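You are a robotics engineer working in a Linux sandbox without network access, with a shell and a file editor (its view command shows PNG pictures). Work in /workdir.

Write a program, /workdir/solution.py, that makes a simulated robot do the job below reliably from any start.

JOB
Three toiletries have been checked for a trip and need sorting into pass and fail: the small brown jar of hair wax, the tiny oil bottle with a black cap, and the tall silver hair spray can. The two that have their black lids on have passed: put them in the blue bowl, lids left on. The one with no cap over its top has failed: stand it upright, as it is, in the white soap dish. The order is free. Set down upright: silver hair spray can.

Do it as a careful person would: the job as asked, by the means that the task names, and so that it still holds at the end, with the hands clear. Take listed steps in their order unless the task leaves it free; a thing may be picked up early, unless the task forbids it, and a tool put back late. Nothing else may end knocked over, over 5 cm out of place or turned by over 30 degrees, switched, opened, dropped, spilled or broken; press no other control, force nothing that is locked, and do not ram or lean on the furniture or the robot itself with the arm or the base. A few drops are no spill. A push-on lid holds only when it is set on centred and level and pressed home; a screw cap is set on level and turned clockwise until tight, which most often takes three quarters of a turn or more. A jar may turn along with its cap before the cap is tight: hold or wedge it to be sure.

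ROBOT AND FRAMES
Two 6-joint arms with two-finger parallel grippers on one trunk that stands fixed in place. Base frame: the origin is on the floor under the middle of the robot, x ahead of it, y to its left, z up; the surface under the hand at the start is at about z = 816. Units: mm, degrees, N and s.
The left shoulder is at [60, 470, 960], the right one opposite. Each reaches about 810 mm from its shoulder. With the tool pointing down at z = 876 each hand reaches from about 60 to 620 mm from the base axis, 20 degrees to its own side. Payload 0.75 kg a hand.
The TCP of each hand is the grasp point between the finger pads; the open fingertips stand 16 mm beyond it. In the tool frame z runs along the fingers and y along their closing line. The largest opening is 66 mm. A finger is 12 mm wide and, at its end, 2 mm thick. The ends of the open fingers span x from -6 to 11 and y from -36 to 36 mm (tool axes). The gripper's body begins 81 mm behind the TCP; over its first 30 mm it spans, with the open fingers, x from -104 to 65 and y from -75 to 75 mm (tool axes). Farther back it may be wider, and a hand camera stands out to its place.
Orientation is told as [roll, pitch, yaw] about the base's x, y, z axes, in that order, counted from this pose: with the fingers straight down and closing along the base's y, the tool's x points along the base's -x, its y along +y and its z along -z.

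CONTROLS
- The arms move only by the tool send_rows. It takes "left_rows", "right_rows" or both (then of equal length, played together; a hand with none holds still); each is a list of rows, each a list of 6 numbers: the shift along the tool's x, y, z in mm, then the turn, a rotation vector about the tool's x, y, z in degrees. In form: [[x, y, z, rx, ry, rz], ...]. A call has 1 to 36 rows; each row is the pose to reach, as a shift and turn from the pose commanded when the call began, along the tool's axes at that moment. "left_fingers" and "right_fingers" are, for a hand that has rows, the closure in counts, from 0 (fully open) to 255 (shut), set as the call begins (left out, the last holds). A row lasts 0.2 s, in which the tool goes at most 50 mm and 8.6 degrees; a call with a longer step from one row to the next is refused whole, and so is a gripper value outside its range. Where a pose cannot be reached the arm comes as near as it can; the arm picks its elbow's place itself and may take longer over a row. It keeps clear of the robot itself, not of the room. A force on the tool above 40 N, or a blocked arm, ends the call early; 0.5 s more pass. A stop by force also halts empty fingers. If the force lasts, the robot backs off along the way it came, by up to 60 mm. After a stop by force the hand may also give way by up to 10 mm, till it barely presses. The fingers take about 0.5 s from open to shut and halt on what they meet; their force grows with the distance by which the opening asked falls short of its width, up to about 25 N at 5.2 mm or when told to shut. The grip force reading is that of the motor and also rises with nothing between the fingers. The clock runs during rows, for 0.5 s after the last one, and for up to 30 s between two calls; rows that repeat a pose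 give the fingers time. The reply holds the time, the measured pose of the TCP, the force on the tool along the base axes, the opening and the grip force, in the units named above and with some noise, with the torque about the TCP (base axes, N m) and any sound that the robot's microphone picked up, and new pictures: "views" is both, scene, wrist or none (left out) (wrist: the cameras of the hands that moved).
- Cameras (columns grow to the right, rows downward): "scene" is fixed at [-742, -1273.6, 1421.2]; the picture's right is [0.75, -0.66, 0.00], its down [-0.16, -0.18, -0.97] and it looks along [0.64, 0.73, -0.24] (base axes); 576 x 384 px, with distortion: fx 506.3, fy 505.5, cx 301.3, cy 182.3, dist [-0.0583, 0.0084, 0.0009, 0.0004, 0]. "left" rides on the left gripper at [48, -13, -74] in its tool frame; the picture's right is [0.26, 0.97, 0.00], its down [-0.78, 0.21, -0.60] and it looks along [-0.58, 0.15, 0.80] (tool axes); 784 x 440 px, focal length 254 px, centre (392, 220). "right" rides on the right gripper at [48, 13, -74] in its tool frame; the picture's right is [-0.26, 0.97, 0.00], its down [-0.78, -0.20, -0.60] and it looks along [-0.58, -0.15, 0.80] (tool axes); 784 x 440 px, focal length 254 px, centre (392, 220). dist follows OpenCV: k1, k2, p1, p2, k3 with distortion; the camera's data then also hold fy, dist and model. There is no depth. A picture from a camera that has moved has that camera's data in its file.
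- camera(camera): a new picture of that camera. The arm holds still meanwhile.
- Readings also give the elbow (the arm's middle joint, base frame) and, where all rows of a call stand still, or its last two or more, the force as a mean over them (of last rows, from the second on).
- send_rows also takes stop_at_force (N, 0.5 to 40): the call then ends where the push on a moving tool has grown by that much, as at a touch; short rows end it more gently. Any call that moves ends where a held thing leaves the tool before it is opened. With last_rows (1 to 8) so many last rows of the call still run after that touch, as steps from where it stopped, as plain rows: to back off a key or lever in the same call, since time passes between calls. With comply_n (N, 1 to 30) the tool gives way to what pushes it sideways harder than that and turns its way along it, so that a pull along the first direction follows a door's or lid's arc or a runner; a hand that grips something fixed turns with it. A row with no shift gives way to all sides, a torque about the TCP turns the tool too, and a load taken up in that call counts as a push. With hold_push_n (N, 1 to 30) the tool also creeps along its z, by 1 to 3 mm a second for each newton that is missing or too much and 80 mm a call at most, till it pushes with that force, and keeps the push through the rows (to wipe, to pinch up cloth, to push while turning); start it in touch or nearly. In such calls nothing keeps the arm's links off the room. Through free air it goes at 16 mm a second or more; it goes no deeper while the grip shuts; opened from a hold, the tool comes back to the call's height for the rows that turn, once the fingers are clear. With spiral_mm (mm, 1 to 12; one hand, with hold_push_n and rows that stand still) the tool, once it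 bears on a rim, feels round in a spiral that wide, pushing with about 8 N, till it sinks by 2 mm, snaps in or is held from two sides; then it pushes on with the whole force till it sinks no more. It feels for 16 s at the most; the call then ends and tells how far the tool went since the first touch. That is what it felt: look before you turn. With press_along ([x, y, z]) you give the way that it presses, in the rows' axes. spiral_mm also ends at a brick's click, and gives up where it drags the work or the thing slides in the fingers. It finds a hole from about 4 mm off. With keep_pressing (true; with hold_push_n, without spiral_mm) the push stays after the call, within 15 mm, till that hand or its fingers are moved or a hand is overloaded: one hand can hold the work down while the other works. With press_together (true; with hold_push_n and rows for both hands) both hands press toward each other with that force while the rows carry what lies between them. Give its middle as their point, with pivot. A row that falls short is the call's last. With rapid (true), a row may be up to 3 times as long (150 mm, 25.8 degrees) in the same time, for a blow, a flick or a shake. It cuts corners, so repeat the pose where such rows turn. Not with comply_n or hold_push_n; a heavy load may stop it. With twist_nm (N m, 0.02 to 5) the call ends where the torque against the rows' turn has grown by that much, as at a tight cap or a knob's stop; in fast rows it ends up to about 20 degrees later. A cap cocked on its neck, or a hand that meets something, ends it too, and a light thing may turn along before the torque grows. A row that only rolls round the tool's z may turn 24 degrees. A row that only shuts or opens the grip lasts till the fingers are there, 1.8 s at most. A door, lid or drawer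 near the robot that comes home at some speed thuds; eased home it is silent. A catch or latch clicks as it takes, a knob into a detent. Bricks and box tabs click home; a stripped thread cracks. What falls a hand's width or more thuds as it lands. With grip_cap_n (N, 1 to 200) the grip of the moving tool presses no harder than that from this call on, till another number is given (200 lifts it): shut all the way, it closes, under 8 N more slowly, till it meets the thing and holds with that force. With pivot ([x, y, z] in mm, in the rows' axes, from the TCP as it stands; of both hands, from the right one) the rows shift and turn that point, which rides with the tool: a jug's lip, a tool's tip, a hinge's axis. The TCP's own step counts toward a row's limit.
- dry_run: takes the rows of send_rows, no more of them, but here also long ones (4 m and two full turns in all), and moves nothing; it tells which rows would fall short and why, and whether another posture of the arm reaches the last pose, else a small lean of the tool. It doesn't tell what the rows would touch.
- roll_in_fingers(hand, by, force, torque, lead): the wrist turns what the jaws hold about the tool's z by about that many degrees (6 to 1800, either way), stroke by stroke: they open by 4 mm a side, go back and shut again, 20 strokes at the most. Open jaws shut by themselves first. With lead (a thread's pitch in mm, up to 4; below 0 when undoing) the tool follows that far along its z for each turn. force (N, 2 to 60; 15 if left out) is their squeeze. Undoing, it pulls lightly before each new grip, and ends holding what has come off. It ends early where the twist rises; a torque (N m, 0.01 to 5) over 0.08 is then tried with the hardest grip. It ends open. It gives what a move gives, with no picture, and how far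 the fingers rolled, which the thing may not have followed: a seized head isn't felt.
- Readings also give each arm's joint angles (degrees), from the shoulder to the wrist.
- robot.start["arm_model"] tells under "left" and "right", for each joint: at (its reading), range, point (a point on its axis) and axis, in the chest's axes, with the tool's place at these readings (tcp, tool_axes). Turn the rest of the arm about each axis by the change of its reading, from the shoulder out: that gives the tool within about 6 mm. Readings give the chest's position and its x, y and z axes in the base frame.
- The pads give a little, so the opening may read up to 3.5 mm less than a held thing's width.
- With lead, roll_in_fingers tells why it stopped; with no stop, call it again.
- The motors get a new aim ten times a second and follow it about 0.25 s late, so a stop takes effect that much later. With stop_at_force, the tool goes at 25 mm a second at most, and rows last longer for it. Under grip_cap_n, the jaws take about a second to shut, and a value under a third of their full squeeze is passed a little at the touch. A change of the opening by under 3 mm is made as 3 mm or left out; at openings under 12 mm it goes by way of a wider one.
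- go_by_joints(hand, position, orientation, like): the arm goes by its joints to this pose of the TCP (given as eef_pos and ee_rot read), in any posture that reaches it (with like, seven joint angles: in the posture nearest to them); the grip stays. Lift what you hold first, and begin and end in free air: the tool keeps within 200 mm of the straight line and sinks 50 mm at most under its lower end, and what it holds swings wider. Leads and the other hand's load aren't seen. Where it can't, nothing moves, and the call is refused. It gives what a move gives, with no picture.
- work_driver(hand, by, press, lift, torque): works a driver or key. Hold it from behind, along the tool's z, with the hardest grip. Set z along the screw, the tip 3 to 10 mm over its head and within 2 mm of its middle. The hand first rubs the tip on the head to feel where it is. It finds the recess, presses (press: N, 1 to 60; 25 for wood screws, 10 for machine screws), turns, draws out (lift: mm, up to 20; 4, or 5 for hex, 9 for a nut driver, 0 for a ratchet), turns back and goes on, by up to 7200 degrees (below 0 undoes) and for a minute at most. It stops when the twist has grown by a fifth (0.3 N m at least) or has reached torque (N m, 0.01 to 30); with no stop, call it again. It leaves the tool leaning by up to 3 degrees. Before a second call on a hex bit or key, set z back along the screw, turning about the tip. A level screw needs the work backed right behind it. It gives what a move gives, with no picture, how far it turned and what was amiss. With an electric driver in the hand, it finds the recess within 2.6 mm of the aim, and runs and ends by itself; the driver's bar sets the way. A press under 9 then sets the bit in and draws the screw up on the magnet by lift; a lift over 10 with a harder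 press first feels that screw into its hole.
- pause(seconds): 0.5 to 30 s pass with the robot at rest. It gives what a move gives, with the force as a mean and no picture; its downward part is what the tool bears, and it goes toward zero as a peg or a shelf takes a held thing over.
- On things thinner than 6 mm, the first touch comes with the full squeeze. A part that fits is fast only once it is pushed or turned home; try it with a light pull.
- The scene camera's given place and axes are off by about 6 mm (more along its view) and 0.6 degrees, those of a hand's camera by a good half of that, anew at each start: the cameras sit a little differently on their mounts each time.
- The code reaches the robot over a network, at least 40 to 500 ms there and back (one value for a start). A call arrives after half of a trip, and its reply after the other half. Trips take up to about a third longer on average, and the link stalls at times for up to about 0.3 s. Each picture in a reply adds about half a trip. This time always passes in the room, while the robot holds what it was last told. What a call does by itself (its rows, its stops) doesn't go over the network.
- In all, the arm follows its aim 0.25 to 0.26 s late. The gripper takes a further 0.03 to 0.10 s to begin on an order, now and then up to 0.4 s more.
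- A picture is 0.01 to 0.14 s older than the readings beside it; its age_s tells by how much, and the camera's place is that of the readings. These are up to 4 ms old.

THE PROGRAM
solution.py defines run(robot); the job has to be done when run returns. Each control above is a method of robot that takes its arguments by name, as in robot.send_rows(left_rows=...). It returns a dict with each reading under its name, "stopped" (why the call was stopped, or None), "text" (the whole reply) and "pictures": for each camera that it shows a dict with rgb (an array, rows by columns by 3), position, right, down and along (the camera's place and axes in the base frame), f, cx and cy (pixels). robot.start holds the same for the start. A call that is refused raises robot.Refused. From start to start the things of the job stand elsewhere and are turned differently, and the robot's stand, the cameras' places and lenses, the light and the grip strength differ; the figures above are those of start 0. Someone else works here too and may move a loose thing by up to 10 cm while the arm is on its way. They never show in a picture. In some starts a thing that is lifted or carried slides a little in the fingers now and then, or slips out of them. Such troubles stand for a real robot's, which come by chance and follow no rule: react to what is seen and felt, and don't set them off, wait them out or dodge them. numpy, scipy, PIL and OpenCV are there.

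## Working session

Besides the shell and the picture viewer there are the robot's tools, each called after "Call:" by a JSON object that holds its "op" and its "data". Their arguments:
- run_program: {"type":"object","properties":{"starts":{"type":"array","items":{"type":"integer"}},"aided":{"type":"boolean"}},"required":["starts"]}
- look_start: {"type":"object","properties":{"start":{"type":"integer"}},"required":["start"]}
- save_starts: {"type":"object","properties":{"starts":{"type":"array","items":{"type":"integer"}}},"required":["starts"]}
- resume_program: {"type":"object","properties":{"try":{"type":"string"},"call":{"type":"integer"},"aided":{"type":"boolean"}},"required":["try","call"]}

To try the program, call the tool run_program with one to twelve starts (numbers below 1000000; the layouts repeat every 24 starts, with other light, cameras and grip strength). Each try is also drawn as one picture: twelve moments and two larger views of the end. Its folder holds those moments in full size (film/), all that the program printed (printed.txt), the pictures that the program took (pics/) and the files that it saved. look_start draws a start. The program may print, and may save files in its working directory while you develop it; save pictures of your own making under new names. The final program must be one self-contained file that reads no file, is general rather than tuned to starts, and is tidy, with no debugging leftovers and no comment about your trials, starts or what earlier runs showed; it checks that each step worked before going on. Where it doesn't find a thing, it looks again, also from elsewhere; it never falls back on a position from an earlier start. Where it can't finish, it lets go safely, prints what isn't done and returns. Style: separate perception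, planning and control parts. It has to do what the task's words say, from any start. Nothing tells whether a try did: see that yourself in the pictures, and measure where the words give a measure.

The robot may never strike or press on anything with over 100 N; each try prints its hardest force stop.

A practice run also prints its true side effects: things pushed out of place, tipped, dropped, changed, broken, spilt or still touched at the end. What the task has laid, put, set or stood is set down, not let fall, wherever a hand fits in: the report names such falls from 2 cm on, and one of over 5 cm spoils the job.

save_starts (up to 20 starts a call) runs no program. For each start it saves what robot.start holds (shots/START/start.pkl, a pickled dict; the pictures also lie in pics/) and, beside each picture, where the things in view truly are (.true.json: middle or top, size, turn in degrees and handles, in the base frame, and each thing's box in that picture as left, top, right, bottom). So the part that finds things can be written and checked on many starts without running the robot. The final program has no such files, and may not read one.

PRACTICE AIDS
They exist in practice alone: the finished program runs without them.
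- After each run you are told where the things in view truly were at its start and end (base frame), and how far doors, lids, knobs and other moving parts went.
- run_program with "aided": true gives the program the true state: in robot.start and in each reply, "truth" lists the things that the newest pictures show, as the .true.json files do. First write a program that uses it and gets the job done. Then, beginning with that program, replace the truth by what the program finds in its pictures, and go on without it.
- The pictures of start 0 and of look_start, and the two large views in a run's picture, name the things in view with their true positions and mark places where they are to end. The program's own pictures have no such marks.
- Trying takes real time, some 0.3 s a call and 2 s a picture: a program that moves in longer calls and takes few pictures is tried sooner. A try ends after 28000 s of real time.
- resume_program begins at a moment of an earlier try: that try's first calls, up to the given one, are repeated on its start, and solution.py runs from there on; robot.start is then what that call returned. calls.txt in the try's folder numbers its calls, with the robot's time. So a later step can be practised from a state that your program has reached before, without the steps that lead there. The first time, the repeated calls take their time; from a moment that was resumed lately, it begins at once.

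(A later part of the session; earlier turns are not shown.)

```bash
cd /workdir; cat dev/h2.py; cat dev/ht.py; cat dev/ed.py; cat dev/build.py
```

```text
from ht import *
def cands(view,shape,in_hand,slack,keep,col):
    slides=np.array([[across,0,along] for across in range(-8,9,2) for along in np.arange(held_at(in_hand)-shape.height-8,20,2)])
    out=[]
    for sw in range(-24,25,3):
        pose=turn_about(PAD_MIDDLE,turn([0,sw,0]))@in_hand
        moves=slides@np.c_[np.cross([0,1,0],pose[:3,2]),[0,1,0],pose[:3,2]].T
        e,c,iv=match(view,shape,pose[:3,:3],pose[:3,3]+moves,slack); sc=e*np.sqrt(iv)*c**col
        out+=[(sc[j],shifted(pose,moves[j]),c[j]) for j in np.argsort(-sc)[:8]]
    out.sort(key=lambda o:-o[0]); kept=[]
    for o in out:
        if len(kept)<keep and all(abs(held_at(o[1])-held_at(k[1]))>3 or abs(swing(o[1])-swing(k[1]))>7 for k in kept): kept.append(o)
    return kept
def fitted(view,shape,pose):
    return fit_outline(view,lambda eye:shape.outline(eye,2.0),"edge",pose,(2,0.5,2,0.5,2,0.1),carry(np.linalg.inv(pose),PAD_MIDDLE),(5,3.5,2,1.5))
if __name__=='__main__':
  ims=[]
  for s in S:
    if name(s) in sys.argv[1:]:
        v=vw(s); sh=SH[s['k']]; print(name(s),'true',round(held_at(s['true'])),round(swing(s['true'])),'w',s['w'])
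        P,q=fitted(v,sh,s['first']['ih']); e,c,iv=match(v,sh,P[:3,:3],P[None,:3,3],2); print('  stay %.0f %.0f q%.2f e%.2f c%.2f iv%.2f'%(held_at(P),swing(P),q,e[0],c[0],iv[0])); Ps=[]
        for sc,P0,c0 in cands(v,sh,s['first']['ih'],4,5,0):
            P,q=fitted(v,sh,P0); e,c,iv=match(v,sh,P[:3,:3],P[None,:3,3],2); Ps.append((q,P))
            print('  %.2f (%.0f %.0f) -> %.0f %.0f x%.0f q%.2f e%.2f c%.2f iv%.2f'%(sc,held_at(P0),swing(P0),held_at(P),swing(P),carry(P,held_at(P)*UP)[0],q,e[0],c[0],iv[0]))
        ims.append(crop(s,[max(Ps,key=lambda p:p[0])[1]]))
  cv2.imwrite('/workdir/view/a.png',np.hstack(ims))
from replay import *
import sol
S=pickle.load(open('/workdir/dev/hset.pkl','rb'))
def vw(s): return View({**s['p'],'rgb':cv2.imdecode(s['p']['rgb'],1)},s['mount'],s['mount'],s['w'],s['tint'])
def name(s): return s['run'][:3]+'_'+s['run'][9:]+':%d'%s['i']
def swing(P): return np.degrees(np.arctan2(P[0,2],-P[2,2]))
def crop(s,poses,z=1.3):
    v=vw(s); im=np.clip(255*(v.rgb[...,::-1]/220.)**.7,0,255).astype(np.uint8); im=cv2.resize(im,None,fx=z,fy=z,interpolation=cv2.INTER_CUBIC); sh=SH[s['k']]
    for P,c in zip(poses,((255,255,0),(0,0,255),(0,255,0))):
        pts,_=sh.outline(carry(np.linalg.inv(P),v.eye),2)
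        for u in v.pixels(v.in_camera(carry(P,pts))):
            if abs(u).max()<3000: cv2.circle(im,tuple(int(x) for x in np.round(z*u)),1,c,-1)
    im=im[:,int(270*z):int(520*z)].copy(); cv2.putText(im,name(s),(4,14),0,.5,(0,255,255)); return im
if __name__=='__main__':
    R=[s for s in S if name(s) in sys.argv[1:]]
    cv2.imwrite('/workdir/view/a.png',np.hstack([crop(s,[s['est']]) for s in R]))
    for s in R: print(name(s),s['k'],s['n'],'w',s['w'],'est',round(held_at(s['est'])),round(swing(s['est'])),'true',round(held_at(s['true'])),round(swing(s['true'])),carry(s['true'],held_at(s['true'])*UP).round())
def sub(p,*pairs):
    p='/workdir/'+p; s=open(p).read()
    for a,b in pairs:
        assert s.count(a)==1,(p,a,s.count(a)); s=s.replace(a,b)
    open(p,'w').write(s)
def between(p,a,b,new):
    p='/workdir/'+p; s=open(p).read(); i=s.index(a); j=s.index(b,i+1) if b else len(s)
    open(p,'w').write(s[:i]+new+s[j:])
import glob,sys
src=''.join(open(f).read() for f in sorted(glob.glob('/workdir/src/*.py'))).rstrip()+'\n'
open('/workdir/dev/sol.py','w').write(src)
if len(sys.argv)>1:
    extra=''.join(open('/workdir/dev/'+f).read() for f in sys.argv[1:] if f!='final')
    open('/workdir/solution.py','w').write(src+extra)
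```

```bash
cd /workdir; cat src/60_job.py; cat src/50_control.py
```

```text
# ---------------------------------------------------------------- the job

class Job:
    ATTEMPTS = 10

    def __init__(self, robot):
        self.arms = [Arm(robot, hand) for hand in HANDS]
        self.scene = Scene()
        self.planner = Planner(self.scene)
        self.done, self.lost, self.unsettled = set(), set(), set()
        self.attempts = dict.fromkeys(GOALS, 0)
        self.handicaps = {shape: dict.fromkeys(self.arms, 0) for shape in GOALS}

    def look(self, arm, *wanted, fallen=False):
        """Learns from a new picture about the arm, its load and the scene; tells if it shows what is wanted."""
        shot = arm.shoot()
        view = arm.calibration.view(shot)
        if arm.load:
            arm.in_hand = find_held(view, arm.load, arm.in_hand, arm.calibration.mount)
            self.scene.note(arm.load, arm.pose @ arm.in_hand, 0.0)
            view = view.without([self.scene.solid(arm.load)])
        arm.view = view.seen_from(arm.calibration.learn(shot, view))
        seen = self.scene.update(arm.view, [shape for shape in SHAPES if shape is not arm.load], wanted, fallen)
        return all(shape in seen for shape in wanted)

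    def park(self, arm):
        if np.linalg.norm(arm.miss(park_pose(arm.side))) > 60:
            self.go(arm, park_pose(arm.side))

    def go(self, arm, goal):
        arm.move(*self.planner.route(arm, goal))
        if np.linalg.norm(arm.miss(goal)) > 45:
            raise Setback(f"the {arm.hand} arm did not get where it was sent")

    def travel(self, arm, goal):
        for other in self.arms:
            if other is not arm:
                self.park(other)
        self.go(arm, goal)

    def view_from_above(self, points, *wanted):
        for arm in sorted(self.arms, key=lambda arm: np.linalg.norm(points.mean(axis=0) - arm.linkage.shoulder)):
            vantage = self.planner.vantage(arm, points)
            if vantage is not None:
                self.travel(arm, vantage)
                return self.look(arm, *wanted, fallen=True)
        return False

    def survey(self, arm):
        for each in self.arms:
            each.move(self.planner.at_height(each, each.pose, max(each.pose[2, 3], SAFE_Z + 50)))
        shots = []
        for pose in survey_poses(arm.side):
            arm.move(pose)
            shots.append(arm.shoot())
        arm.calibration.begin(shots)
        arm.calibration.shift = self.scene.offset_of([arm.calibration.view(shot) for shot in shots])
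        for shot in shots:
            self.scene.update(arm.calibration.view(shot), SHAPES)

    def find(self, shape):
        """Looks from place to place till the thing is surely seen, and follows up what looks like it on the way."""
        scene, followed = self.scene, []
        last = shape.middle(scene.poses[shape]) if shape in scene.poses else WORK_MIDDLE
        areas = search_areas(np.r_[last[:2], COUNTER_Z + 20])
        while not scene.sure(shape):
            hints = [hint for hint in scene.hints[shape]
                     if all(np.linalg.norm(shape.middle(hint.pose) - middle) > 25 for middle in followed)]
            if hints and len(followed) < 8:
                hint = max(hints, key=lambda hint: hint.worth - np.linalg.norm(shape.middle(hint.pose) - last) / 1500)
                followed.append(shape.middle(hint.pose))
                self.view_from_above(shape.solid(hint.pose, 20), shape)
            elif areas:
                self.view_from_above(areas.pop(0), shape)
            else:
                self.lost.add(shape)
                raise Setback(f"the {shape.name} is nowhere to be seen")

    def pick(self, arm, shape, grasp):
        def tool():
            return grasp.tool(self.scene.poses[shape])

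        clear = 40 if lies(self.scene.poses[shape]) else max(40, shape.height - grasp.height)
        self.travel(arm, hover_over(tool()))
        arm.grip(opening_to_take(shape))
        for standoff in (None, clear + 70, clear + 24):
            aimed = tool()
            if standoff:
                arm.move(backed(aimed, standoff), pace=arm.CARRY)
            if not self.look(arm, shape) and standoff:
                self.scene.doubt(shape)
            if not self.scene.sure(shape) or apart(tool(), aimed) > 28:
                raise Setback(f"the {shape.name} is not where it was")
        arm.settle(backed(tool(), clear + 18), (3, 1.2, 6))
        arm.move(tool(), pace=arm.SLOW)
        if not arm.settle(tool(), (4, 4, 4)):
            raise Setback(f"the fingers did not get round the {shape.name}")
        arm.grip(0)
        if abs(arm.opening - shape.width) > 7:
            self.scene.doubt(shape)
            raise Setback(f"the fingers did not close on the {shape.name}")
        arm.take(shape, grasp.in_hand(arm.pose, self.scene.poses[shape]))
        self.scene.trust[shape] = 0.0
        self.unsettled.add(shape)
        arm.move(shifted(arm.pose, MARGIN * UP), pace=arm.SLOW)
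        self.check_hold(arm, 6)

    def check_hold(self, arm, slack, *wanted):
        self.look(arm, *wanted)
        if not arm.holds_well(slack):
            raise Setback(f"the {arm.load.name} has slid in the fingers")

    def choose_berth(self, arm, target):
        berth = self.planner.berth(arm, arm.load, arm.in_hand, target)[1]
        if berth is None:
            raise Setback(f"there is no way to set the {arm.load.name} down")
        return berth

    def over(self, arm, berth):
        """The tool's pose above the berth, with the load clear of the support's rim."""
        pose = berth.pose(self.scene, arm.load, arm.in_hand)
        rim = self.scene.solid(berth.support)[:, 2].max() if berth.support else COUNTER_Z + 6
        return shifted(pose @ np.linalg.inv(arm.in_hand), (rim + MARGIN + 1 - arm.load.solid(pose)[:, 2].min()) * UP)

    def approach(self, arm, target):
        """Carries the load to the side of its support, and takes a good look at that."""
        support = target.support
        lookout = self.planner.lookout(arm, self.over(arm, self.choose_berth(arm, target)), support)
        self.travel(arm, lookout)
        self.check_hold(arm, 20, support)
        if not self.scene.sure(support):
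            raise Setback(f"the {support.name} is not where it was")

    def put(self, arm, target):
        """Lowers the load onto its place; tells whether it bears there as it should."""
        def tool():
            return berth.tool(self.scene, arm.load, arm.in_hand)

        berth, wanted = self.choose_berth(arm, target), [target.support] if target.support else []
        self.travel(arm, self.over(arm, berth))
        if not self.look(arm, *wanted):
            self.scene.doubt(target.support)
            return False
        for least in (20, -25):
            if not all(map(self.scene.sure, wanted)) or apart(tool(), arm.pose) > 25:
                return False
            bears = arm.lower(tool(), least)
            self.look(arm)
            if bears:
                pose, aim = arm.pose @ arm.in_hand, tool() @ arm.in_hand
                return np.linalg.norm((pose - aim)[:3, 3]) < 13 and abs(tilt_of(pose) - tilt_of(aim)) < 5
        return False

    def deliver(self, arm, target):
        for _ in range(2):
            if target.support:
                self.approach(arm, target)
            if self.put(arm, target):
                return self.release(arm)
        raise Setback(f"the {arm.load.name} did not come to rest")

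    def release(self, arm):
        shape, arm.load = arm.load, None
        self.scene.note(shape, arm.pose @ arm.in_hand, SURE)
        self.unsettled.discard(shape)
        arm.grip(opening_to_leave(shape))
        arm.move(backed(arm.pose, 100), pace=arm.SLOW)
        arm.grip(FULL_OPENING)

    def set_aside(self, arm):
        """Sets the load down close by or, while another thing is unaccounted for, where it came from."""
        self.look(arm)
        pose = arm.pose @ arm.in_hand
        clear = all(self.scene.sure(shape) for shape in SHAPES if shape is not arm.load)
        self.deliver(arm, Target(near=arm.load.middle(pose) if clear else arm.taken_from, lying=lies(pose)))

    def let_go(self, arm):
        """Lowers the load onto whatever is under it."""
        arm.lower(arm.load.rested(arm.pose @ arm.in_hand) @ np.linalg.inv(arm.in_hand), -25)
        self.release(arm)

    def shove(self, shape):
        """Pushes a thing that lies where the fingers cannot get round it out into the open."""
        plan = self.planner.shove(self.arms, shape) if lies(self.scene.poses[shape]) else None
        if plan is None:
            self.scene.doubt(shape)
            raise Setback(f"there is no way to take the {shape.name}")
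        arm, shove = plan
        aimed = shove.tools(shape, self.scene.poses[shape])[0]
        self.travel(arm, hover_over(aimed))
        self.look(arm, shape)
        pose = self.scene.poses[shape]
        start, end = shove.tools(shape, pose)
        if not self.scene.sure(shape) or apart(start, aimed) > 28:
            raise Setback(f"the {shape.name} is not where it was")
        arm.grip(0)
        arm.move(backed(start, 70), pace=arm.CARRY)
        arm.move(start, pace=arm.SLOW)
        if not arm.settle(start, (5, 5, 5)):
            raise Setback(f"the fingers did not get behind the {shape.name}")
        self.scene.note(shape, shove.outcome(pose), FAINT)
        arm.move(end, pace=arm.SLOW / 2)
        arm.move(backed(end, 100), pace=arm.CARRY)
        self.withdraw(arm)

    @staticmethod
    def withdraw(arm):
        arm.grip(FULL_OPENING)
        if arm.pose[2, 3] < SAFE_Z - 20:
            arm.move(backed(arm.pose, 60), hover_over(arm.pose), pace=arm.CARRY)

    @staticmethod
    def attempt(step, *arguments):
        """Tells whether the step worked. A picture that yields no usable numbers is a setback like any other."""
        try:
            step(*arguments)
        except (Setback, ValueError, cv2.error) as setback:
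            print(f"Setback: {setback}.")
            return False
        return True

    def recover(self):
        for arm in self.arms:
            for step in (self.set_aside, self.set_aside, self.let_go, self.let_go):
                if arm.load:
                    self.attempt(step, arm)
            if not arm.load:
                self.attempt(self.withdraw, arm)

    def inspect(self, shape):
        """Notes from a fresh picture whether the thing is in its goal."""
        self.done.discard(shape)
        near = apart(self.scene.poses[shape], self.scene.poses[GOALS[shape]]) < GOALS[shape].radius + 60
        both = (shape, GOALS[shape]) if near else (shape,)
        if not self.view_from_above(np.vstack([self.scene.solid(each, 10) for each in both]), *both):
            self.scene.doubt(shape)
            raise Setback(f"the {shape.name} is not where it was left")
        if self.scene.in_goal(shape):
            self.done.add(shape)

    def advance(self, shape):
        """Makes the next move with this thing and looks at the outcome. What fell into its goal is set down anew."""
        for each in SHAPES:
            if each not in self.lost:
                self.find(each)
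        arrived = self.scene.in_goal(shape)
        if not arrived or shape in self.unsettled:
            errand = self.planner.errand(self.handicaps[shape], shape)
            self.unsettled.discard(shape)
            if errand:
                arm, grasp, target = errand
                self.handicaps[shape][arm] += 30
                self.pick(arm, shape, grasp)
                self.deliver(arm, target)
            elif not arrived:
                self.shove(shape)
        self.inspect(shape)

    def next_thing(self):
        """The jar goes before the bottle; the tall can first if it stands nearer to them than its dish does.

        What has failed several times waits for the others.
        """
        def nearness(shape):
            return min(apart(poses[shape], poses[other]) for other in (JAR, BOTTLE))

        poses = self.scene.poses
        can_last = all(shape in poses for shape in SHAPES) and nearness(CAN) > nearness(DISH) and self.scene.sure(CAN)
        order = (JAR, BOTTLE, CAN) if can_last else (CAN, JAR, BOTTLE)
        self.lost = {shape for shape in self.lost if not self.scene.sure(shape)}
        pending = [shape for shape in order if shape not in self.done and self.attempts[shape] < self.ATTEMPTS
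                   and not self.lost & {shape, GOALS[shape]}]
        return min(pending, key=lambda shape: self.attempts[shape] > 3, default=None)

    def sort(self):
        while (shape := self.next_thing()) is not None:
            if not self.attempt(self.advance, shape):
                self.recover()
                self.done -= set(self.scene.contents(GOALS[shape]))
            self.attempts[shape] += shape not in self.done

    def do(self):
        if all(self.attempt(self.survey, arm) or self.attempt(self.survey, arm) for arm in self.arms):
            self.sort()
            for shape in GOALS:
                if shape in self.done:
                    self.attempt(self.inspect, shape)
            self.sort()
        for arm in self.arms:
            self.attempt(self.park, arm)


def run(robot):
    job = Job(robot)
    job.do()
    for shape, goal in GOALS.items():
        print(f"{'Done' if shape in job.done else 'NOT DONE'}: the {shape.name} in the {goal.name}.")


# ---------------------------------------------------------------- control

class Setback(Exception):
    """A step did not work out."""


class Arm:
    """Moves an arm to true poses. Its joints are soft and stick, so the pose that is sent leads the one wanted."""

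    SAG = np.array([[0, 0.16, -0.21, 0, 0, 0], [0, 0.18, 0.10, 0, 0, 0]])
    FRICTION = np.array([[0.1, 0.75, 0.4, 0.1, 0.2, 0.1], [0, 0.14, 0.08, 0, 0, 0]])
    FAST, CARRY, SLOW = 26.0, 16.0, 7.0

    def __init__(self, robot, hand):
        start = robot.start
        self.robot, self.hand, self.side = robot, hand, 1 if hand == "left" else -1
        self.linkage = Linkage(start["arm_model"][hand], pose_of(start["chest position"]))
        self.load = self.in_hand = self.taken_from = self.view = self._hold = None
        self._read(start)
        self.sent, self.bias, self.dragged = self.reading, np.zeros(6), np.zeros(6)
        self.calibration = Calibration(self.linkage, Shot(start["pictures"][hand], self.reading, self.opening))

    @property
    def pose(self):
        return self.calibration.true(self.reading)

    def leeway(self, tool):
        angles = self.calibration.angles_for(tool)
        return min(self.linkage.leeway(angles), self.linkage.leeway(angles + self.calibration.offsets))

    def heading_to(self, point):
        return heading_of(point - self.linkage.shoulder)

    def _read(self, reply):
        rotation = Rotation.from_euler("xyz", reply[f"{self.hand}_ee_rot"], degrees=True).as_matrix()
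        self.reading = pose_of(reply[f"{self.hand}_eef_pos"], rotation @ FINGERS_DOWN)
        self.opening, self.upthrust = reply[f"{self.hand}_gripper_width"], reply[f"{self.hand}_force"][2]

    def _send(self, poses, **options):
        steps = np.linalg.inv(self.sent) @ np.array(poses)
        rows = np.c_[steps[:, :3, 3], rotvec_of(steps[:, :3, :3])].round(3).tolist()
        try:
            reply = self.robot.send_rows(**{f"{self.hand}_rows": rows}, **options)
        except self.robot.Refused as refusal:
            raise Setback(f"the {self.hand} arm refused a move: {refusal}") from refusal
        self._read(reply)
        trouble = reply["stopped"] or ("a pose was out of reach" if "out of reach" in reply["text"] else None)
        self.sent = self.reading if trouble else poses[-1]
        if self.load and self.opening < 8:
            lost, self.load = self.load, None
            raise Setback(f"the {lost.name} slipped out of the fingers")
        if trouble:
            raise Setback(f"the {self.hand} arm stopped: {trouble}")
        return reply

    def _dead_band(self, angles):
        """By how much the sent angles lead the read ones at rest: the middle and the half width of the range."""
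        stretch = np.linalg.norm((self.linkage.pose(angles)[:3, 3] - self.linkage.shoulder)[:2]) / 100 - 4
        return [1, stretch] @ self.SAG + self.bias, [1, stretch] @ self.FRICTION

    def way(self, start, goal, parts):
        """Poses on the straight way from start to goal; the tool turns as its joints would have it."""
        first, last = (self.calibration.angles_for(end) + self.calibration.offsets for end in (start, goal))
        return [pose_of(start[:3, 3] + part * (goal - start)[:3, 3],
                        self.linkage.pose(first + part * (last - first))[:3, :3]) for part in parts]

    def _leg(self, start, goal, pace):
        """The way in steps of a row, eased at both ends."""
        poses = self.way(start, goal, np.linspace(0, 1, 9))
        turning = 8 * max(np.linalg.norm(rotvec_of(a[:3, :3].T @ b[:3, :3])) for a, b in zip(poses, poses[1:]))
        count = int(np.ceil(max(np.linalg.norm((goal - start)[:3, 3]) / pace, turning / 4, 0.1))) + 1
        return self.way(start, goal, 0.5 - 0.5 * np.cos(np.pi * np.arange(1, count + 1) / count))

    def move(self, *waypoints, pace=None):
        pace = pace or (self.CARRY if self.load else self.FAST)
        corners = [self.pose]
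        for waypoint in waypoints:
            if not np.allclose(waypoint, corners[-1], atol=1e-3):
                corners.append(waypoint)
        angles = self.linkage.angles(self.reading)
        middle, half = self._dead_band(angles)
        lead = self.linkage.angles(self.sent) - angles - middle
        side = np.where(self.dragged, self.dragged, np.clip(lead / half, -1, 1))
        self.bias = np.clip(self.bias + lead - side * half, -2.5, 2.5)
        poses, last_corner = [], angles
        for start, goal in zip(corners, corners[1:]):
            last_corner = angles
            for tool in self._leg(start, goal, pace):
                before, angles = angles, self.calibration.angles_for(tool)
                side = np.clip(side + (angles - before) / 0.1, -1, 1)
                middle, half = self._dead_band(angles)
                poses.append(self.linkage.pose(self.linkage.within_limits(angles + middle + side * half)))
        self.dragged = np.zeros(6)
        for first in range(0, len(poses), 36):
            self._send(poses[first:first + 36])
        self.dragged = np.where((self.linkage.angles(self.reading) - last_corner) * side > 0.1, np.sign(side), 0)

    def miss(self, goal):
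        """From the tool to the goal, along the tool's axes."""
        return carry(np.linalg.inv(self.pose), goal[:3, 3])

    def settle(self, goal, tolerance):
        """Corrects the pose till it is within tolerance (along the tool's x, y, z) of the goal; tells whether it is."""
        for _ in range(4):
            if np.all(np.abs(self.miss(goal)) < tolerance):
                return True
            self.move(goal, pace=self.SLOW)
        return np.all(np.abs(self.miss(goal)) < tolerance)

    def lower(self, goal, least):
        """Lowers the load toward the pose at which it should bear, to no less than so far above that.

        Tells whether it bears: then the arm stalls and feels it.
        """
        free = []
        for _ in range(60):
            height = self.pose[2, 3] - goal[2, 3]
            if height < least + 1:
                break
            step = np.clip((height - 4) / 3, 2, 8)
            self.move(shifted(goal, (height - step) * UP), pace=self.SLOW)
            sunk = height - (self.pose[2, 3] - goal[2, 3])
            firmly = 3.0 if self.load is CAN or height > 4 else 1.0
            if free and sunk < 0.5 * step and self.upthrust > np.percentile(free, 60) + firmly:
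                return True
            free.append(self.upthrust)
        return False

    def grip(self, opening):
        if abs(opening - self.opening) > 1:
            self._send([self.sent] * 3, **{f"{self.hand}_fingers": round(255 * (1 - opening / FULL_OPENING))})

    def take(self, shape, in_hand):
        self.load, self.in_hand, self.taken_from = shape, in_hand, self.pose[:3, 3]
        self._hold = self.opening, held_at(in_hand)

    def holds_well(self, slack):
        """Whether the load is held as wide as it was taken, and has slid along its axis by less than this."""
        opening, height = self._hold
        return abs(self.opening - opening) < 1.5 and abs(held_at(self.in_hand) - height) < slack

    def shoot(self):
        reply = self._send([self.sent], views="wrist")
        return Shot(reply["pictures"][self.hand], self.reading, self.opening)
```

```bash
cd /workdir; cat src/40_planning.py; cat dev/hset.py; cat dev/replay.py
```

```text
# ---------------------------------------------------------------- planning

SAFE_Z = COUNTER_Z + CAN.height + 48
VANTAGE_Z = SAFE_Z + 35
COUNTER_SPOTS = grid(np.array([360.0, 20.0, COUNTER_Z]), (60, 360, 0), 20.0)
MARGIN = 14.0
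FINGERTIP = np.array([3.5, 0.0, 16.0])
LAST_RESORT = 1e4
FINGER_SECTIONS = ((16, -2, 9, 3), (3, -6, 12, 7), (-10, -11, 15, 12), (-24, -16, 17, 19),
                   (-36, -20, 17, 35), (-50, -25, 17, 42), (-66, -25, 17, 42))
HAND_BODY = np.array([[x, y, z] for x in np.linspace(-104, 65, 8) for y in np.linspace(-75, 75, 7)
                      for z in (-81, -135, -190, -245)]
                     + [[x, y, z] for x, z in ((64, -61), (82, -82)) for y in (-35, 0, 35)])


def hand_points(opening):
    """Points all over the gripper, in the tool frame."""
    fingers = [[x, side * (opening / 2 + y), z] for z, low, high, thick in FINGER_SECTIONS
               for x in (low, high) for y in (0, thick / 2, thick) for side in (-1, 1)]
    return np.vstack([fingers, HAND_BODY])


def opening_to_take(shape):
    return min(shape.width + 20, FULL_OPENING)


def opening_to_leave(shape):
    return min(1.45 * shape.width, FULL_OPENING)


def park_pose(side):
    return pose_of([295, 420 * side, 1135], tool_rotation(0, 0))


def survey_poses(side):
    return [pose_of([x, 55 + 215 * side, z], tool_rotation(0, lean))
            for x, z, lean in ((320, 1165, 17), (270, 1180, -3))]


def search_areas(near):
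    """Patches that cover the counter, each as points around it, from this point outward."""
    spots = [[x, y, COUNTER_Z] for x in (290, 420) for y in range(-360, 361, 120)]
    spots = [near] + sorted(spots, key=lambda spot: np.linalg.norm(spot - near))
    return [np.array([spot + 75 * level(heading) for heading in range(0, 360, 20)]) for spot in spots]


def astray(point):
    """How far the point is from the middle strip of the counter, where nothing rolls off the edge or into the sink."""
    return np.linalg.norm(point[:2] - point[:2].clip(COUNTER_SPOTS.min(axis=0)[:2], COUNTER_SPOTS.max(axis=0)[:2]))


def hover_over(tool):
    """The pose, back along the fingers and then up, at which the hand clears the tallest thing."""
    hover = backed(tool, np.clip((SAFE_Z - tool[2, 3]) / max(-tool[2, 2], 0.1), 140, 140 + 80 * tool[2, 2] ** 4))
    return shifted(hover, max(0, SAFE_Z - hover[2, 3]) * UP)


def approach_to(tool):
    return [backed(tool, by) for by in (0, 15, 35, 60, 90, 140)] + [hover_over(tool)]


def cheapest(options):
    """Of (cost, option) pairs the cheapest one; (inf, None) if there is none that can be had."""
    return min((pair for pair in options if pair[0] < np.inf), key=lambda pair: pair[0], default=(np.inf, None))


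@dataclass
class Grasp:
    """A way to take a thing: the tool's heading and lean, and the distance from the thing's foot."""
    heading: float
    lean: float
    height: float

    def tool(self, pose):
        heading = self.heading
        if leans(pose):
            axis = heading_of(pose[:3, 2])
            heading = axis + 180 * round((heading - axis) / 180)
        point = carry(pose, self.height * UP)
        point[2] = max(point[2], COUNTER_Z + 23)
        rotation = tool_rotation(heading, self.lean)
        return pose_of(point - rotation @ PAD_MIDDLE, rotation)

    def in_hand(self, tool, pose):
        """The thing's pose in the tool frame once the pads have centred it and turned its axis into their plane."""
        pose = np.linalg.inv(tool) @ pose
        axis = unit(pose[:3, 2] * [1, 0, 1])
        rotation = turn(np.degrees(np.cross(pose[:3, 2], axis))) @ pose[:3, :3]
        return pose_of(carry(pose, self.height * UP) * [1, 0, 1] - self.height * axis, rotation)


@dataclass
class Shove:
    """A way to push a lying thing lengthwise: how far toward its top, and the tool's heading and lean."""
    length: float
    heading: float = 0.0
    lean: float = 0.0

    def outcome(self, pose):
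        return shifted(pose, self.length * level(heading_of(pose[:3, 2])))

    def tools(self, shape, pose):
        """The tool's poses before and after the push."""
        ahead, rotation = np.sign(self.length) * level(heading_of(pose[:3, 2])), tool_rotation(self.heading, self.lean)
        end = shape.middle(pose) - shape.height / 2 * ahead
        touching = pose_of(np.r_[end[:2], COUNTER_Z + 10] - rotation @ FINGERTIP, rotation)
        return shifted(touching, -18 * ahead), shifted(touching, abs(self.length) * ahead)


@dataclass
class Target:
    """Where a thing is to go: on a support, or (None) on the counter near a point; upright, or else lying."""
    support: Shape = None
    near: np.ndarray = None
    lying: bool = False


@dataclass
class Berth:
    """A way to set a thing down: on what, where from its middle, the tool's heading, and how far tipped ahead."""
    support: Shape
    offset: np.ndarray
    heading: float
    tip: float

    def pose(self, scene, shape, in_hand):
        upright = righted(tool_rotation(0, 45) @ in_hand[:3, :3])
        facing = heading_of((upright @ in_hand[:3, :3].T)[:, 1]) - 90
        rotation = turn(self.heading * UP) @ turn([0, self.tip, 0]) @ turn(-facing * UP) @ upright
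        base = scene.poses[self.support][:3, 3] if self.support else COUNTER_Z * UP
        pose = pose_of(base + self.offset - shape.height / 2 * rotation[:, 2], rotation)
        return shape.rested(pose, self.support, base)

    def tool(self, scene, shape, in_hand):
        return self.pose(scene, shape, in_hand) @ np.linalg.inv(in_hand)


class Planner:
    """Chooses poses and ways for an arm that keep within its reach and clear of the things."""

    def __init__(self, scene):
        self.scene = scene

    def errand(self, handicaps, shape):
        """The arm, grasp and target for the thing's next move, or None. handicaps: an added cost for each arm.

        It goes to its goal if it can; else it is brought nearer, stood up, or laid so that it can be stood up.
        """
        pose, goal = self.scene.poses[shape], self.scene.poses[GOALS[shape]]
        middle = shape.middle(pose)
        if lies(pose):
            handy = np.array([350, np.clip(middle[1], -150, 150), COUNTER_Z])
            targets = [(0, Target(near=middle)), (LAST_RESORT, Target(near=handy, lying=True))]
        else:
            detour = 150 if apart(pose, goal) > 200 else LAST_RESORT
            targets = [(0, Target(GOALS[shape])), (detour, Target(near=(middle + goal[:3, 3]) / 2))]
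        grasps, best = {arm: self._grasps(arm, shape, pose) for arm in handicaps}, (np.inf, None)
        for (detour, target), arm in itertools.product(targets, handicaps):
            tried = set()
            for cost, grasp in grasps[arm]:
                kind, cost = (grasp.lean, leans(pose) and grasp.heading), cost + detour + handicaps[arm]
                if cost < best[0] and kind not in tried:
                    tried.add(kind)
                    cost += self.berth(arm, shape, grasp.in_hand(grasp.tool(pose), pose), target, best[0] - cost)[0]
                    best = cheapest([best, (cost, (arm, grasp, target))])
        return best[1]

    def shove(self, arms, shape):
        """The arm and the push that bring a lying thing to where it can be taken, or None. The can's top is spared."""
        pose, points, options = self.scene.poses[shape], hand_points(0), []
        for length in (50, 85, 120) if shape is CAN else (50, 85, 120, -50, -85, -120):
            outcome = Shove(length).outcome(pose)
            solid = shape.solid(outcome)
            room = min(self.scene.room(solid, [shape]), self.scene.clutter_gaps(solid).min(), 40)
            out = astray(shape.middle(outcome))
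            if out >= 70 or room <= 3:
                continue
            taking = cheapest(pair for arm in arms for pair in self._grasps(arm, shape, outcome))[0]
            cost = min(taking, 300) + 0.5 * abs(length) + 3 * out - 5 * room
            for arm, aside, lean in itertools.product(arms, range(-90, 91, 15), range(-42, 49, 6)):
                shove = Shove(length, arm.heading_to(pose[:3, 3]) + aside, lean)
                start, end = shove.tools(shape, pose)
                tools = approach_to(start) + [(start + end) / 2, end, backed(end, 50), backed(end, 100)]
                strain = 0.4 * (abs(aside) + abs(lean)) + self._strain(arm, tools, points, [shape])
                options.append((cost + strain, (arm, shove)))
        return cheapest(options)[1]

    def _strain(self, arm, tools, points, but):
        """How flat these poses are, and how near they bring joints to their limits and the points to things."""
        leeway, lean = np.inf, 180 - tilt_of(tools[0])
        if lean > 75:
            return np.inf
        for tool in tools:
            leeway = min(leeway, arm.leeway(tool))
            if leeway < 2:
                return np.inf
        swept = np.vstack([carry(tool, points) for tool in tools])
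        gaps = self.scene.gaps(swept, but)
        if min(gaps.values(), default=np.inf) < 3 or swept[:, 2].min() < COUNTER_Z:
            return np.inf
        low = swept[swept[:, 2] < COUNTER_Z + CLUTTER_HEIGHT]
        return (3 * max(0, 12 - leeway) + 2 * max(0, lean - 54) + 40 * (self.scene.heights(low) < 0).any()
                + sum(4 * max(0, (30 if shape is CAN else MARGIN) - gap) for shape, gap in gaps.items()))

    def _grasps(self, arm, shape, pose):
        """The ways in which the arm can take the thing, the easiest first, each with its cost."""
        points, ahead = hand_points(opening_to_take(shape)), arm.heading_to(shape.middle(pose))
        if leans(pose):
            axis, heights = heading_of(pose[:3, 2]), np.arange(40, 141, 20) if shape is CAN else [shape.grip - 8]
            options = [(0.4 * abs(lean) + abs(height - 0.55 * shape.height), Grasp(axis + back, lean, height))
                       for back in (0, 180) for lean in range(-42, 55, 6) for height in heights]
        else:
            options = [(0.4 * abs(aside) + abs(lean - 12), Grasp(ahead + aside, lean, shape.grip))
                       for aside in range(-90, 91, 15) for lean in range(0, 55, 6)]
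        rated = []
        for cost, grasp in options:
            rated.append((cost + self._strain(arm, approach_to(grasp.tool(pose)), points, [shape]), grasp))
        return sorted((pair for pair in rated if pair[0] < np.inf), key=lambda pair: pair[0])

    def _offsets(self, arm, shape, target):
        """Places for the thing, each with its cost. The first in the bowl leaves room for the next."""
        if target.support is DISH:
            return [(0, np.zeros(3))]
        if target.support is BOWL:
            centre = self.scene.poses[BOWL][:3, 3]
            ahead = arm.heading_to(centre)
            if not self.scene.contents(BOWL):
                return [(3 * abs(out - 42 + shape.radius), out * level(ahead)) for out in range(2, 34, 4)]
            places = [(2 * out + 15 * max(0, out - 38) + 0.1 * abs(aside), out * level(ahead + 180 + aside))
                      for out in range(0, 56, 2) for aside in range(-180, 180, 15)]
            rooms = [self._room_at(shape, centre + place + 35 * UP, [BOWL]) for _, place in places]
            return [(cost + 8 * max(0, 5 - room), place) for (cost, place), room in zip(places, rooms) if 1 < room < 9]
        spots = np.vstack([target.near * [1, 1, 0] + COUNTER_Z * UP, COUNTER_SPOTS])
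        rooms = np.minimum(self.scene.clutter_gaps(spots) - shape.radius,
                           [self._room_at(shape, spot + 20 * UP, []) for spot in spots])
        return [(0.5 * np.linalg.norm((spot - target.near)[:2]) + max(0, 45 - room), spot * [1, 1, 0])
                for spot, room in zip(spots, rooms) if room > 10]

    def _room_at(self, shape, point, but):
        return self.scene.room(point[None], [shape, *but]) - shape.radius

    def berth(self, arm, shape, in_hand, target, limit=np.inf):
        """The cost of the easiest way to set the held thing down, if it is under the limit, and that way."""
        base = self.scene.poses[target.support][:3, 3] if target.support else np.zeros(3)
        if target.lying:
            turns = [(abs(angle_between(aside, 90 - tip) - 120), aside, tip)
                     for aside in range(-180, 180, 15) for tip in (90, -90)]
        else:
            tips = (0, 7, 14) if target.support is BOWL else (0,)
            asides = range(-90, 91, 15) if target.support else range(-180, 180, 15)
            turns = [(0.4 * abs(aside) + 3 * tip, aside, tip) for aside in asides for tip in tips]
        offsets = self._offsets(arm, shape, target)
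        least = cheapest(offsets)[0]
        options = [(cost - least + more, offset, aside, tip) for cost, offset in offsets for more, aside, tip in turns]
        options.sort(key=lambda option: option[0])
        points, best = hand_points(opening_to_leave(shape)), (np.inf, None)
        for cost, offset, aside, tip in options[:2500]:
            if cost >= min(best[0], limit):
                break
            berth = Berth(target.support, offset, arm.heading_to(base + offset) + aside, tip)
            tool = berth.tool(self.scene, shape, in_hand)
            tools = [tool, shifted(tool, 35 * UP), shifted(tool, 80 * UP), backed(tool, 40), backed(tool, 100)]
            cost += self._strain(arm, tools, points, [shape])
            if cost < best[0] and target.lying:
                regrasp = Grasp(heading_of((tool @ in_hand)[:3, 2]), -33, shape.grip - 8).tool(tool @ in_hand)
                cost += self._strain(arm, approach_to(regrasp), points, [shape])
            if cost < best[0]:
                solid = shape.solid(tool @ in_hand)
                bare = target.support or self.scene.clutter_gaps(solid).min() > 10
                if bare and self.scene.room(solid, [shape, target.support]) > 1:
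                    best = cost, berth
        return best

    def lookout(self, arm, tool, support):
        """A pose as high as this one but beside the support, near the arm's way, with the support in view."""
        points, options = np.vstack([hand_points(arm.opening), arm.load.solid(arm.in_hand)]), []
        for heading, aside in itertools.product(range(0, 360, 15), range(-60, 61, 20)):
            turned = turn_about(tool[:3, 3], turn(aside * UP)) @ tool
            option = shifted(turned, (support.radius + arm.load.radius + 25) * level(heading))
            unseen = 1 - arm.view.seen_from(option @ arm.calibration.mount).shows(self.scene.solid(support)).mean()
            cost = 800 * unseen ** 2 + 3 * astray(option[:3, 3]) + apart(option, arm.pose) + 0.5 * abs(aside)
            options.append((cost + self._strain(arm, [option], points, [arm.load]), option))
        return cheapest(options + [(LAST_RESORT, tool)])[1]

    @staticmethod
    def vantage(arm, points):
        """A pose above all things from which the empty hand's camera looks down on most of the points, or None."""
        point, mount, options = points.mean(axis=0), arm.calibration.mount, []
        for aside, lean, ahead in itertools.product((0, -40, 40, -80, 80), range(-8, 61, 4), (8, 14, 20, 26)):
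            rotation = tool_rotation(arm.heading_to(point) + aside, lean)
            sight, camera = rotation @ turn([0, -ahead, 0])[:, 2], rotation @ mount[:3, 3]
            tool = pose_of(point + sight * (VANTAGE_Z + camera[2] - point[2]) / sight[2] - camera, rotation)
            if arm.leeway(tool) > 8 and tool[0, 3] < COUNTER_CELLS[:, 0].max() - 70:
                unseen = 1 - arm.calibration.first_view.seen_from(tool @ mount).shows(points).mean()
                options.append((200 * unseen + abs(lean + ahead - 15) + 0.2 * (abs(aside) + abs(lean)), tool))
        return cheapest(options)[1]

    @staticmethod
    def at_height(arm, tool, height):
        """The pose at this height, drawn in toward the shoulder as far as the arm needs."""
        tool = shifted(tool, (height - tool[2, 3]) * UP)
        inward = -level(arm.heading_to(tool[:3, 3]))
        options = (shifted(tool, by * inward) for by in range(0, 200, 10))
        return next((option for option in options if arm.leeway(option) > 2), tool)

    def route(self, arm, goal):
        """To a height, across, and on to the goal: an empty hand over all things, a load as low as clears them."""
        start = arm.pose
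        if not arm.load:
            height = max(start[2, 3], goal[2, 3], SAFE_Z)
            return [self.at_height(arm, start, height), self.at_height(arm, goal, height), goal]
        points = np.vstack([hand_points(arm.opening), arm.load.solid(arm.in_hand)])
        for height in np.arange(min(start[2, 3], goal[2, 3]), SAFE_Z + 150, 3):
            ends = self.at_height(arm, start, height), self.at_height(arm, goal, height)
            swept = np.vstack([carry(tool, points) for tool in arm.way(*ends, np.linspace(0, 1, 16))])
            low = swept[swept[:, 2] < COUNTER_Z + CLUTTER_HEIGHT + MARGIN]
            if (self.scene.heights(low) > MARGIN - 1).all() and self.scene.room(swept, [arm.load]) > MARGIN - 1:
                break
        return [*ends, goal]
from replay import *
import glob,os
S=[]
for d in sorted(glob.glob('/workdir/runs/01[1-57]_*')):
    run=os.path.basename(d)
    try: V=pickle.load(open(d+'/views.pkl','rb'))
    except Exception: continue
    L=getlog(run); shots=[i for i,l in enumerate(L) if i and l[2]['pictures']]; prev=None; first=None
    tints={h:View(p,campose(p),np.linalg.inv(readpose(L[0][2],h))@campose(p),66).tint for h,p in L[0][2]['pictures'].items()}
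    for v,i in zip(V,shots):
        h,p=next(iter(L[i][2]['pictures'].items())); a=v['arms'][h]; k=a['load']
        if not k: prev=None; continue
        names=[t.get('name') for t in L[i][2].get('truth') or []]
        if TN[k][0] not in names or TN[k][1] not in names: continue
        T=true_pose(truths(L,i),k); ih=np.linalg.inv(a['pose'])@T
        if prev!=(k,h): first=dict(ih=a['in_hand'],true=ih); prev=(k,h); n=0
        n+=1
        S.append(dict(run=run,i=i,k=k,n=n,p={**p,'rgb':cv2.imencode('.png',p['rgb'])[1]},mount=a['mount'],w=L[i][2][h+'_gripper_width'],tint=tints[h],tool=a['pose'],true=ih,est=a['in_hand'],first=first))
pickle.dump(S,open('/workdir/dev/hset.pkl','wb'))
for k in ('can','jar','bot'):
    R=[s for s in S if s['k']==k]; sl=np.array([held_at(s['true'])-held_at(s['first']['true']) for s in R]); er=np.array([held_at(s['est'])-held_at(s['first']['ih']) for s in R])-sl
    print(k,len(R),'slid',(sl>9).sum(),'bad',[(s['run'][:3]+s['run'][9:],s['i'],int(a),int(e)) for s,a,e in zip(R,sl,er) if abs(e)>8][:30])
from lg import *
SH={'jar':JAR,'bot':BOTTLE,'can':CAN,'bowl':BOWL,'dish':DISH}
def views(run,upto=9999,only=None):
    L=getlog(run); V=pickle.load(open('/workdir/runs/'+run+'/views.pkl','rb'))
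    shots=[i for i,l in enumerate(L) if i and l[2]['pictures']]
    tints={h:View(p,campose(p),np.linalg.inv(readpose(L[0][2],h))@campose(p),66).tint for h,p in L[0][2]['pictures'].items()}
    for v,i in zip(V,shots):
        if i>upto: break
        if only and i not in only: continue
        h,p=next(iter(L[i][2]['pictures'].items())); a=v['arms'][h]
        view=View(p,v['pose'],a['mount'],L[i][2][h+'_gripper_width'],tints[h]); view.raw=view
        if a['load']: view=view.without([carry(a['pose']@a['in_hand'],SH[a['load']].surface)])
        yield i,view,v,a,L
def scene_of(d):
    sc=Scene()
    for k,(P,t) in d.items(): sc.note(SH[k],P,t)
    return sc
TN={'jar':('hair wax tin','wax tin lid',34),'bot':('oil dropper bottle','lid',40),'can':('hair spray can','spray button',94),'bowl':('small plastic bowl',None,35.5),'dish':('soap dish',None,12)}
def truths(L,i):
    T={}
    for l in L[:i+1]:
        for t in l[2].get('truth') or []:
            if 'centre' in t: T[t['name']]=t
    return T
def true_pose(T,k):
    n,top,h=TN[k]; c=np.array(T[n]['centre'])
    if top is None: return pose_of(c-h*UP,turn(T[n]['yaw']*UP) if k=='dish' else None)
    z=unit(np.array(T[top]['centre'])-c)
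    R=turn(heading_of(z)*UP)@turn([0,np.degrees(np.arccos(z[2])),0])
    return pose_of(c-h*z,R)
```

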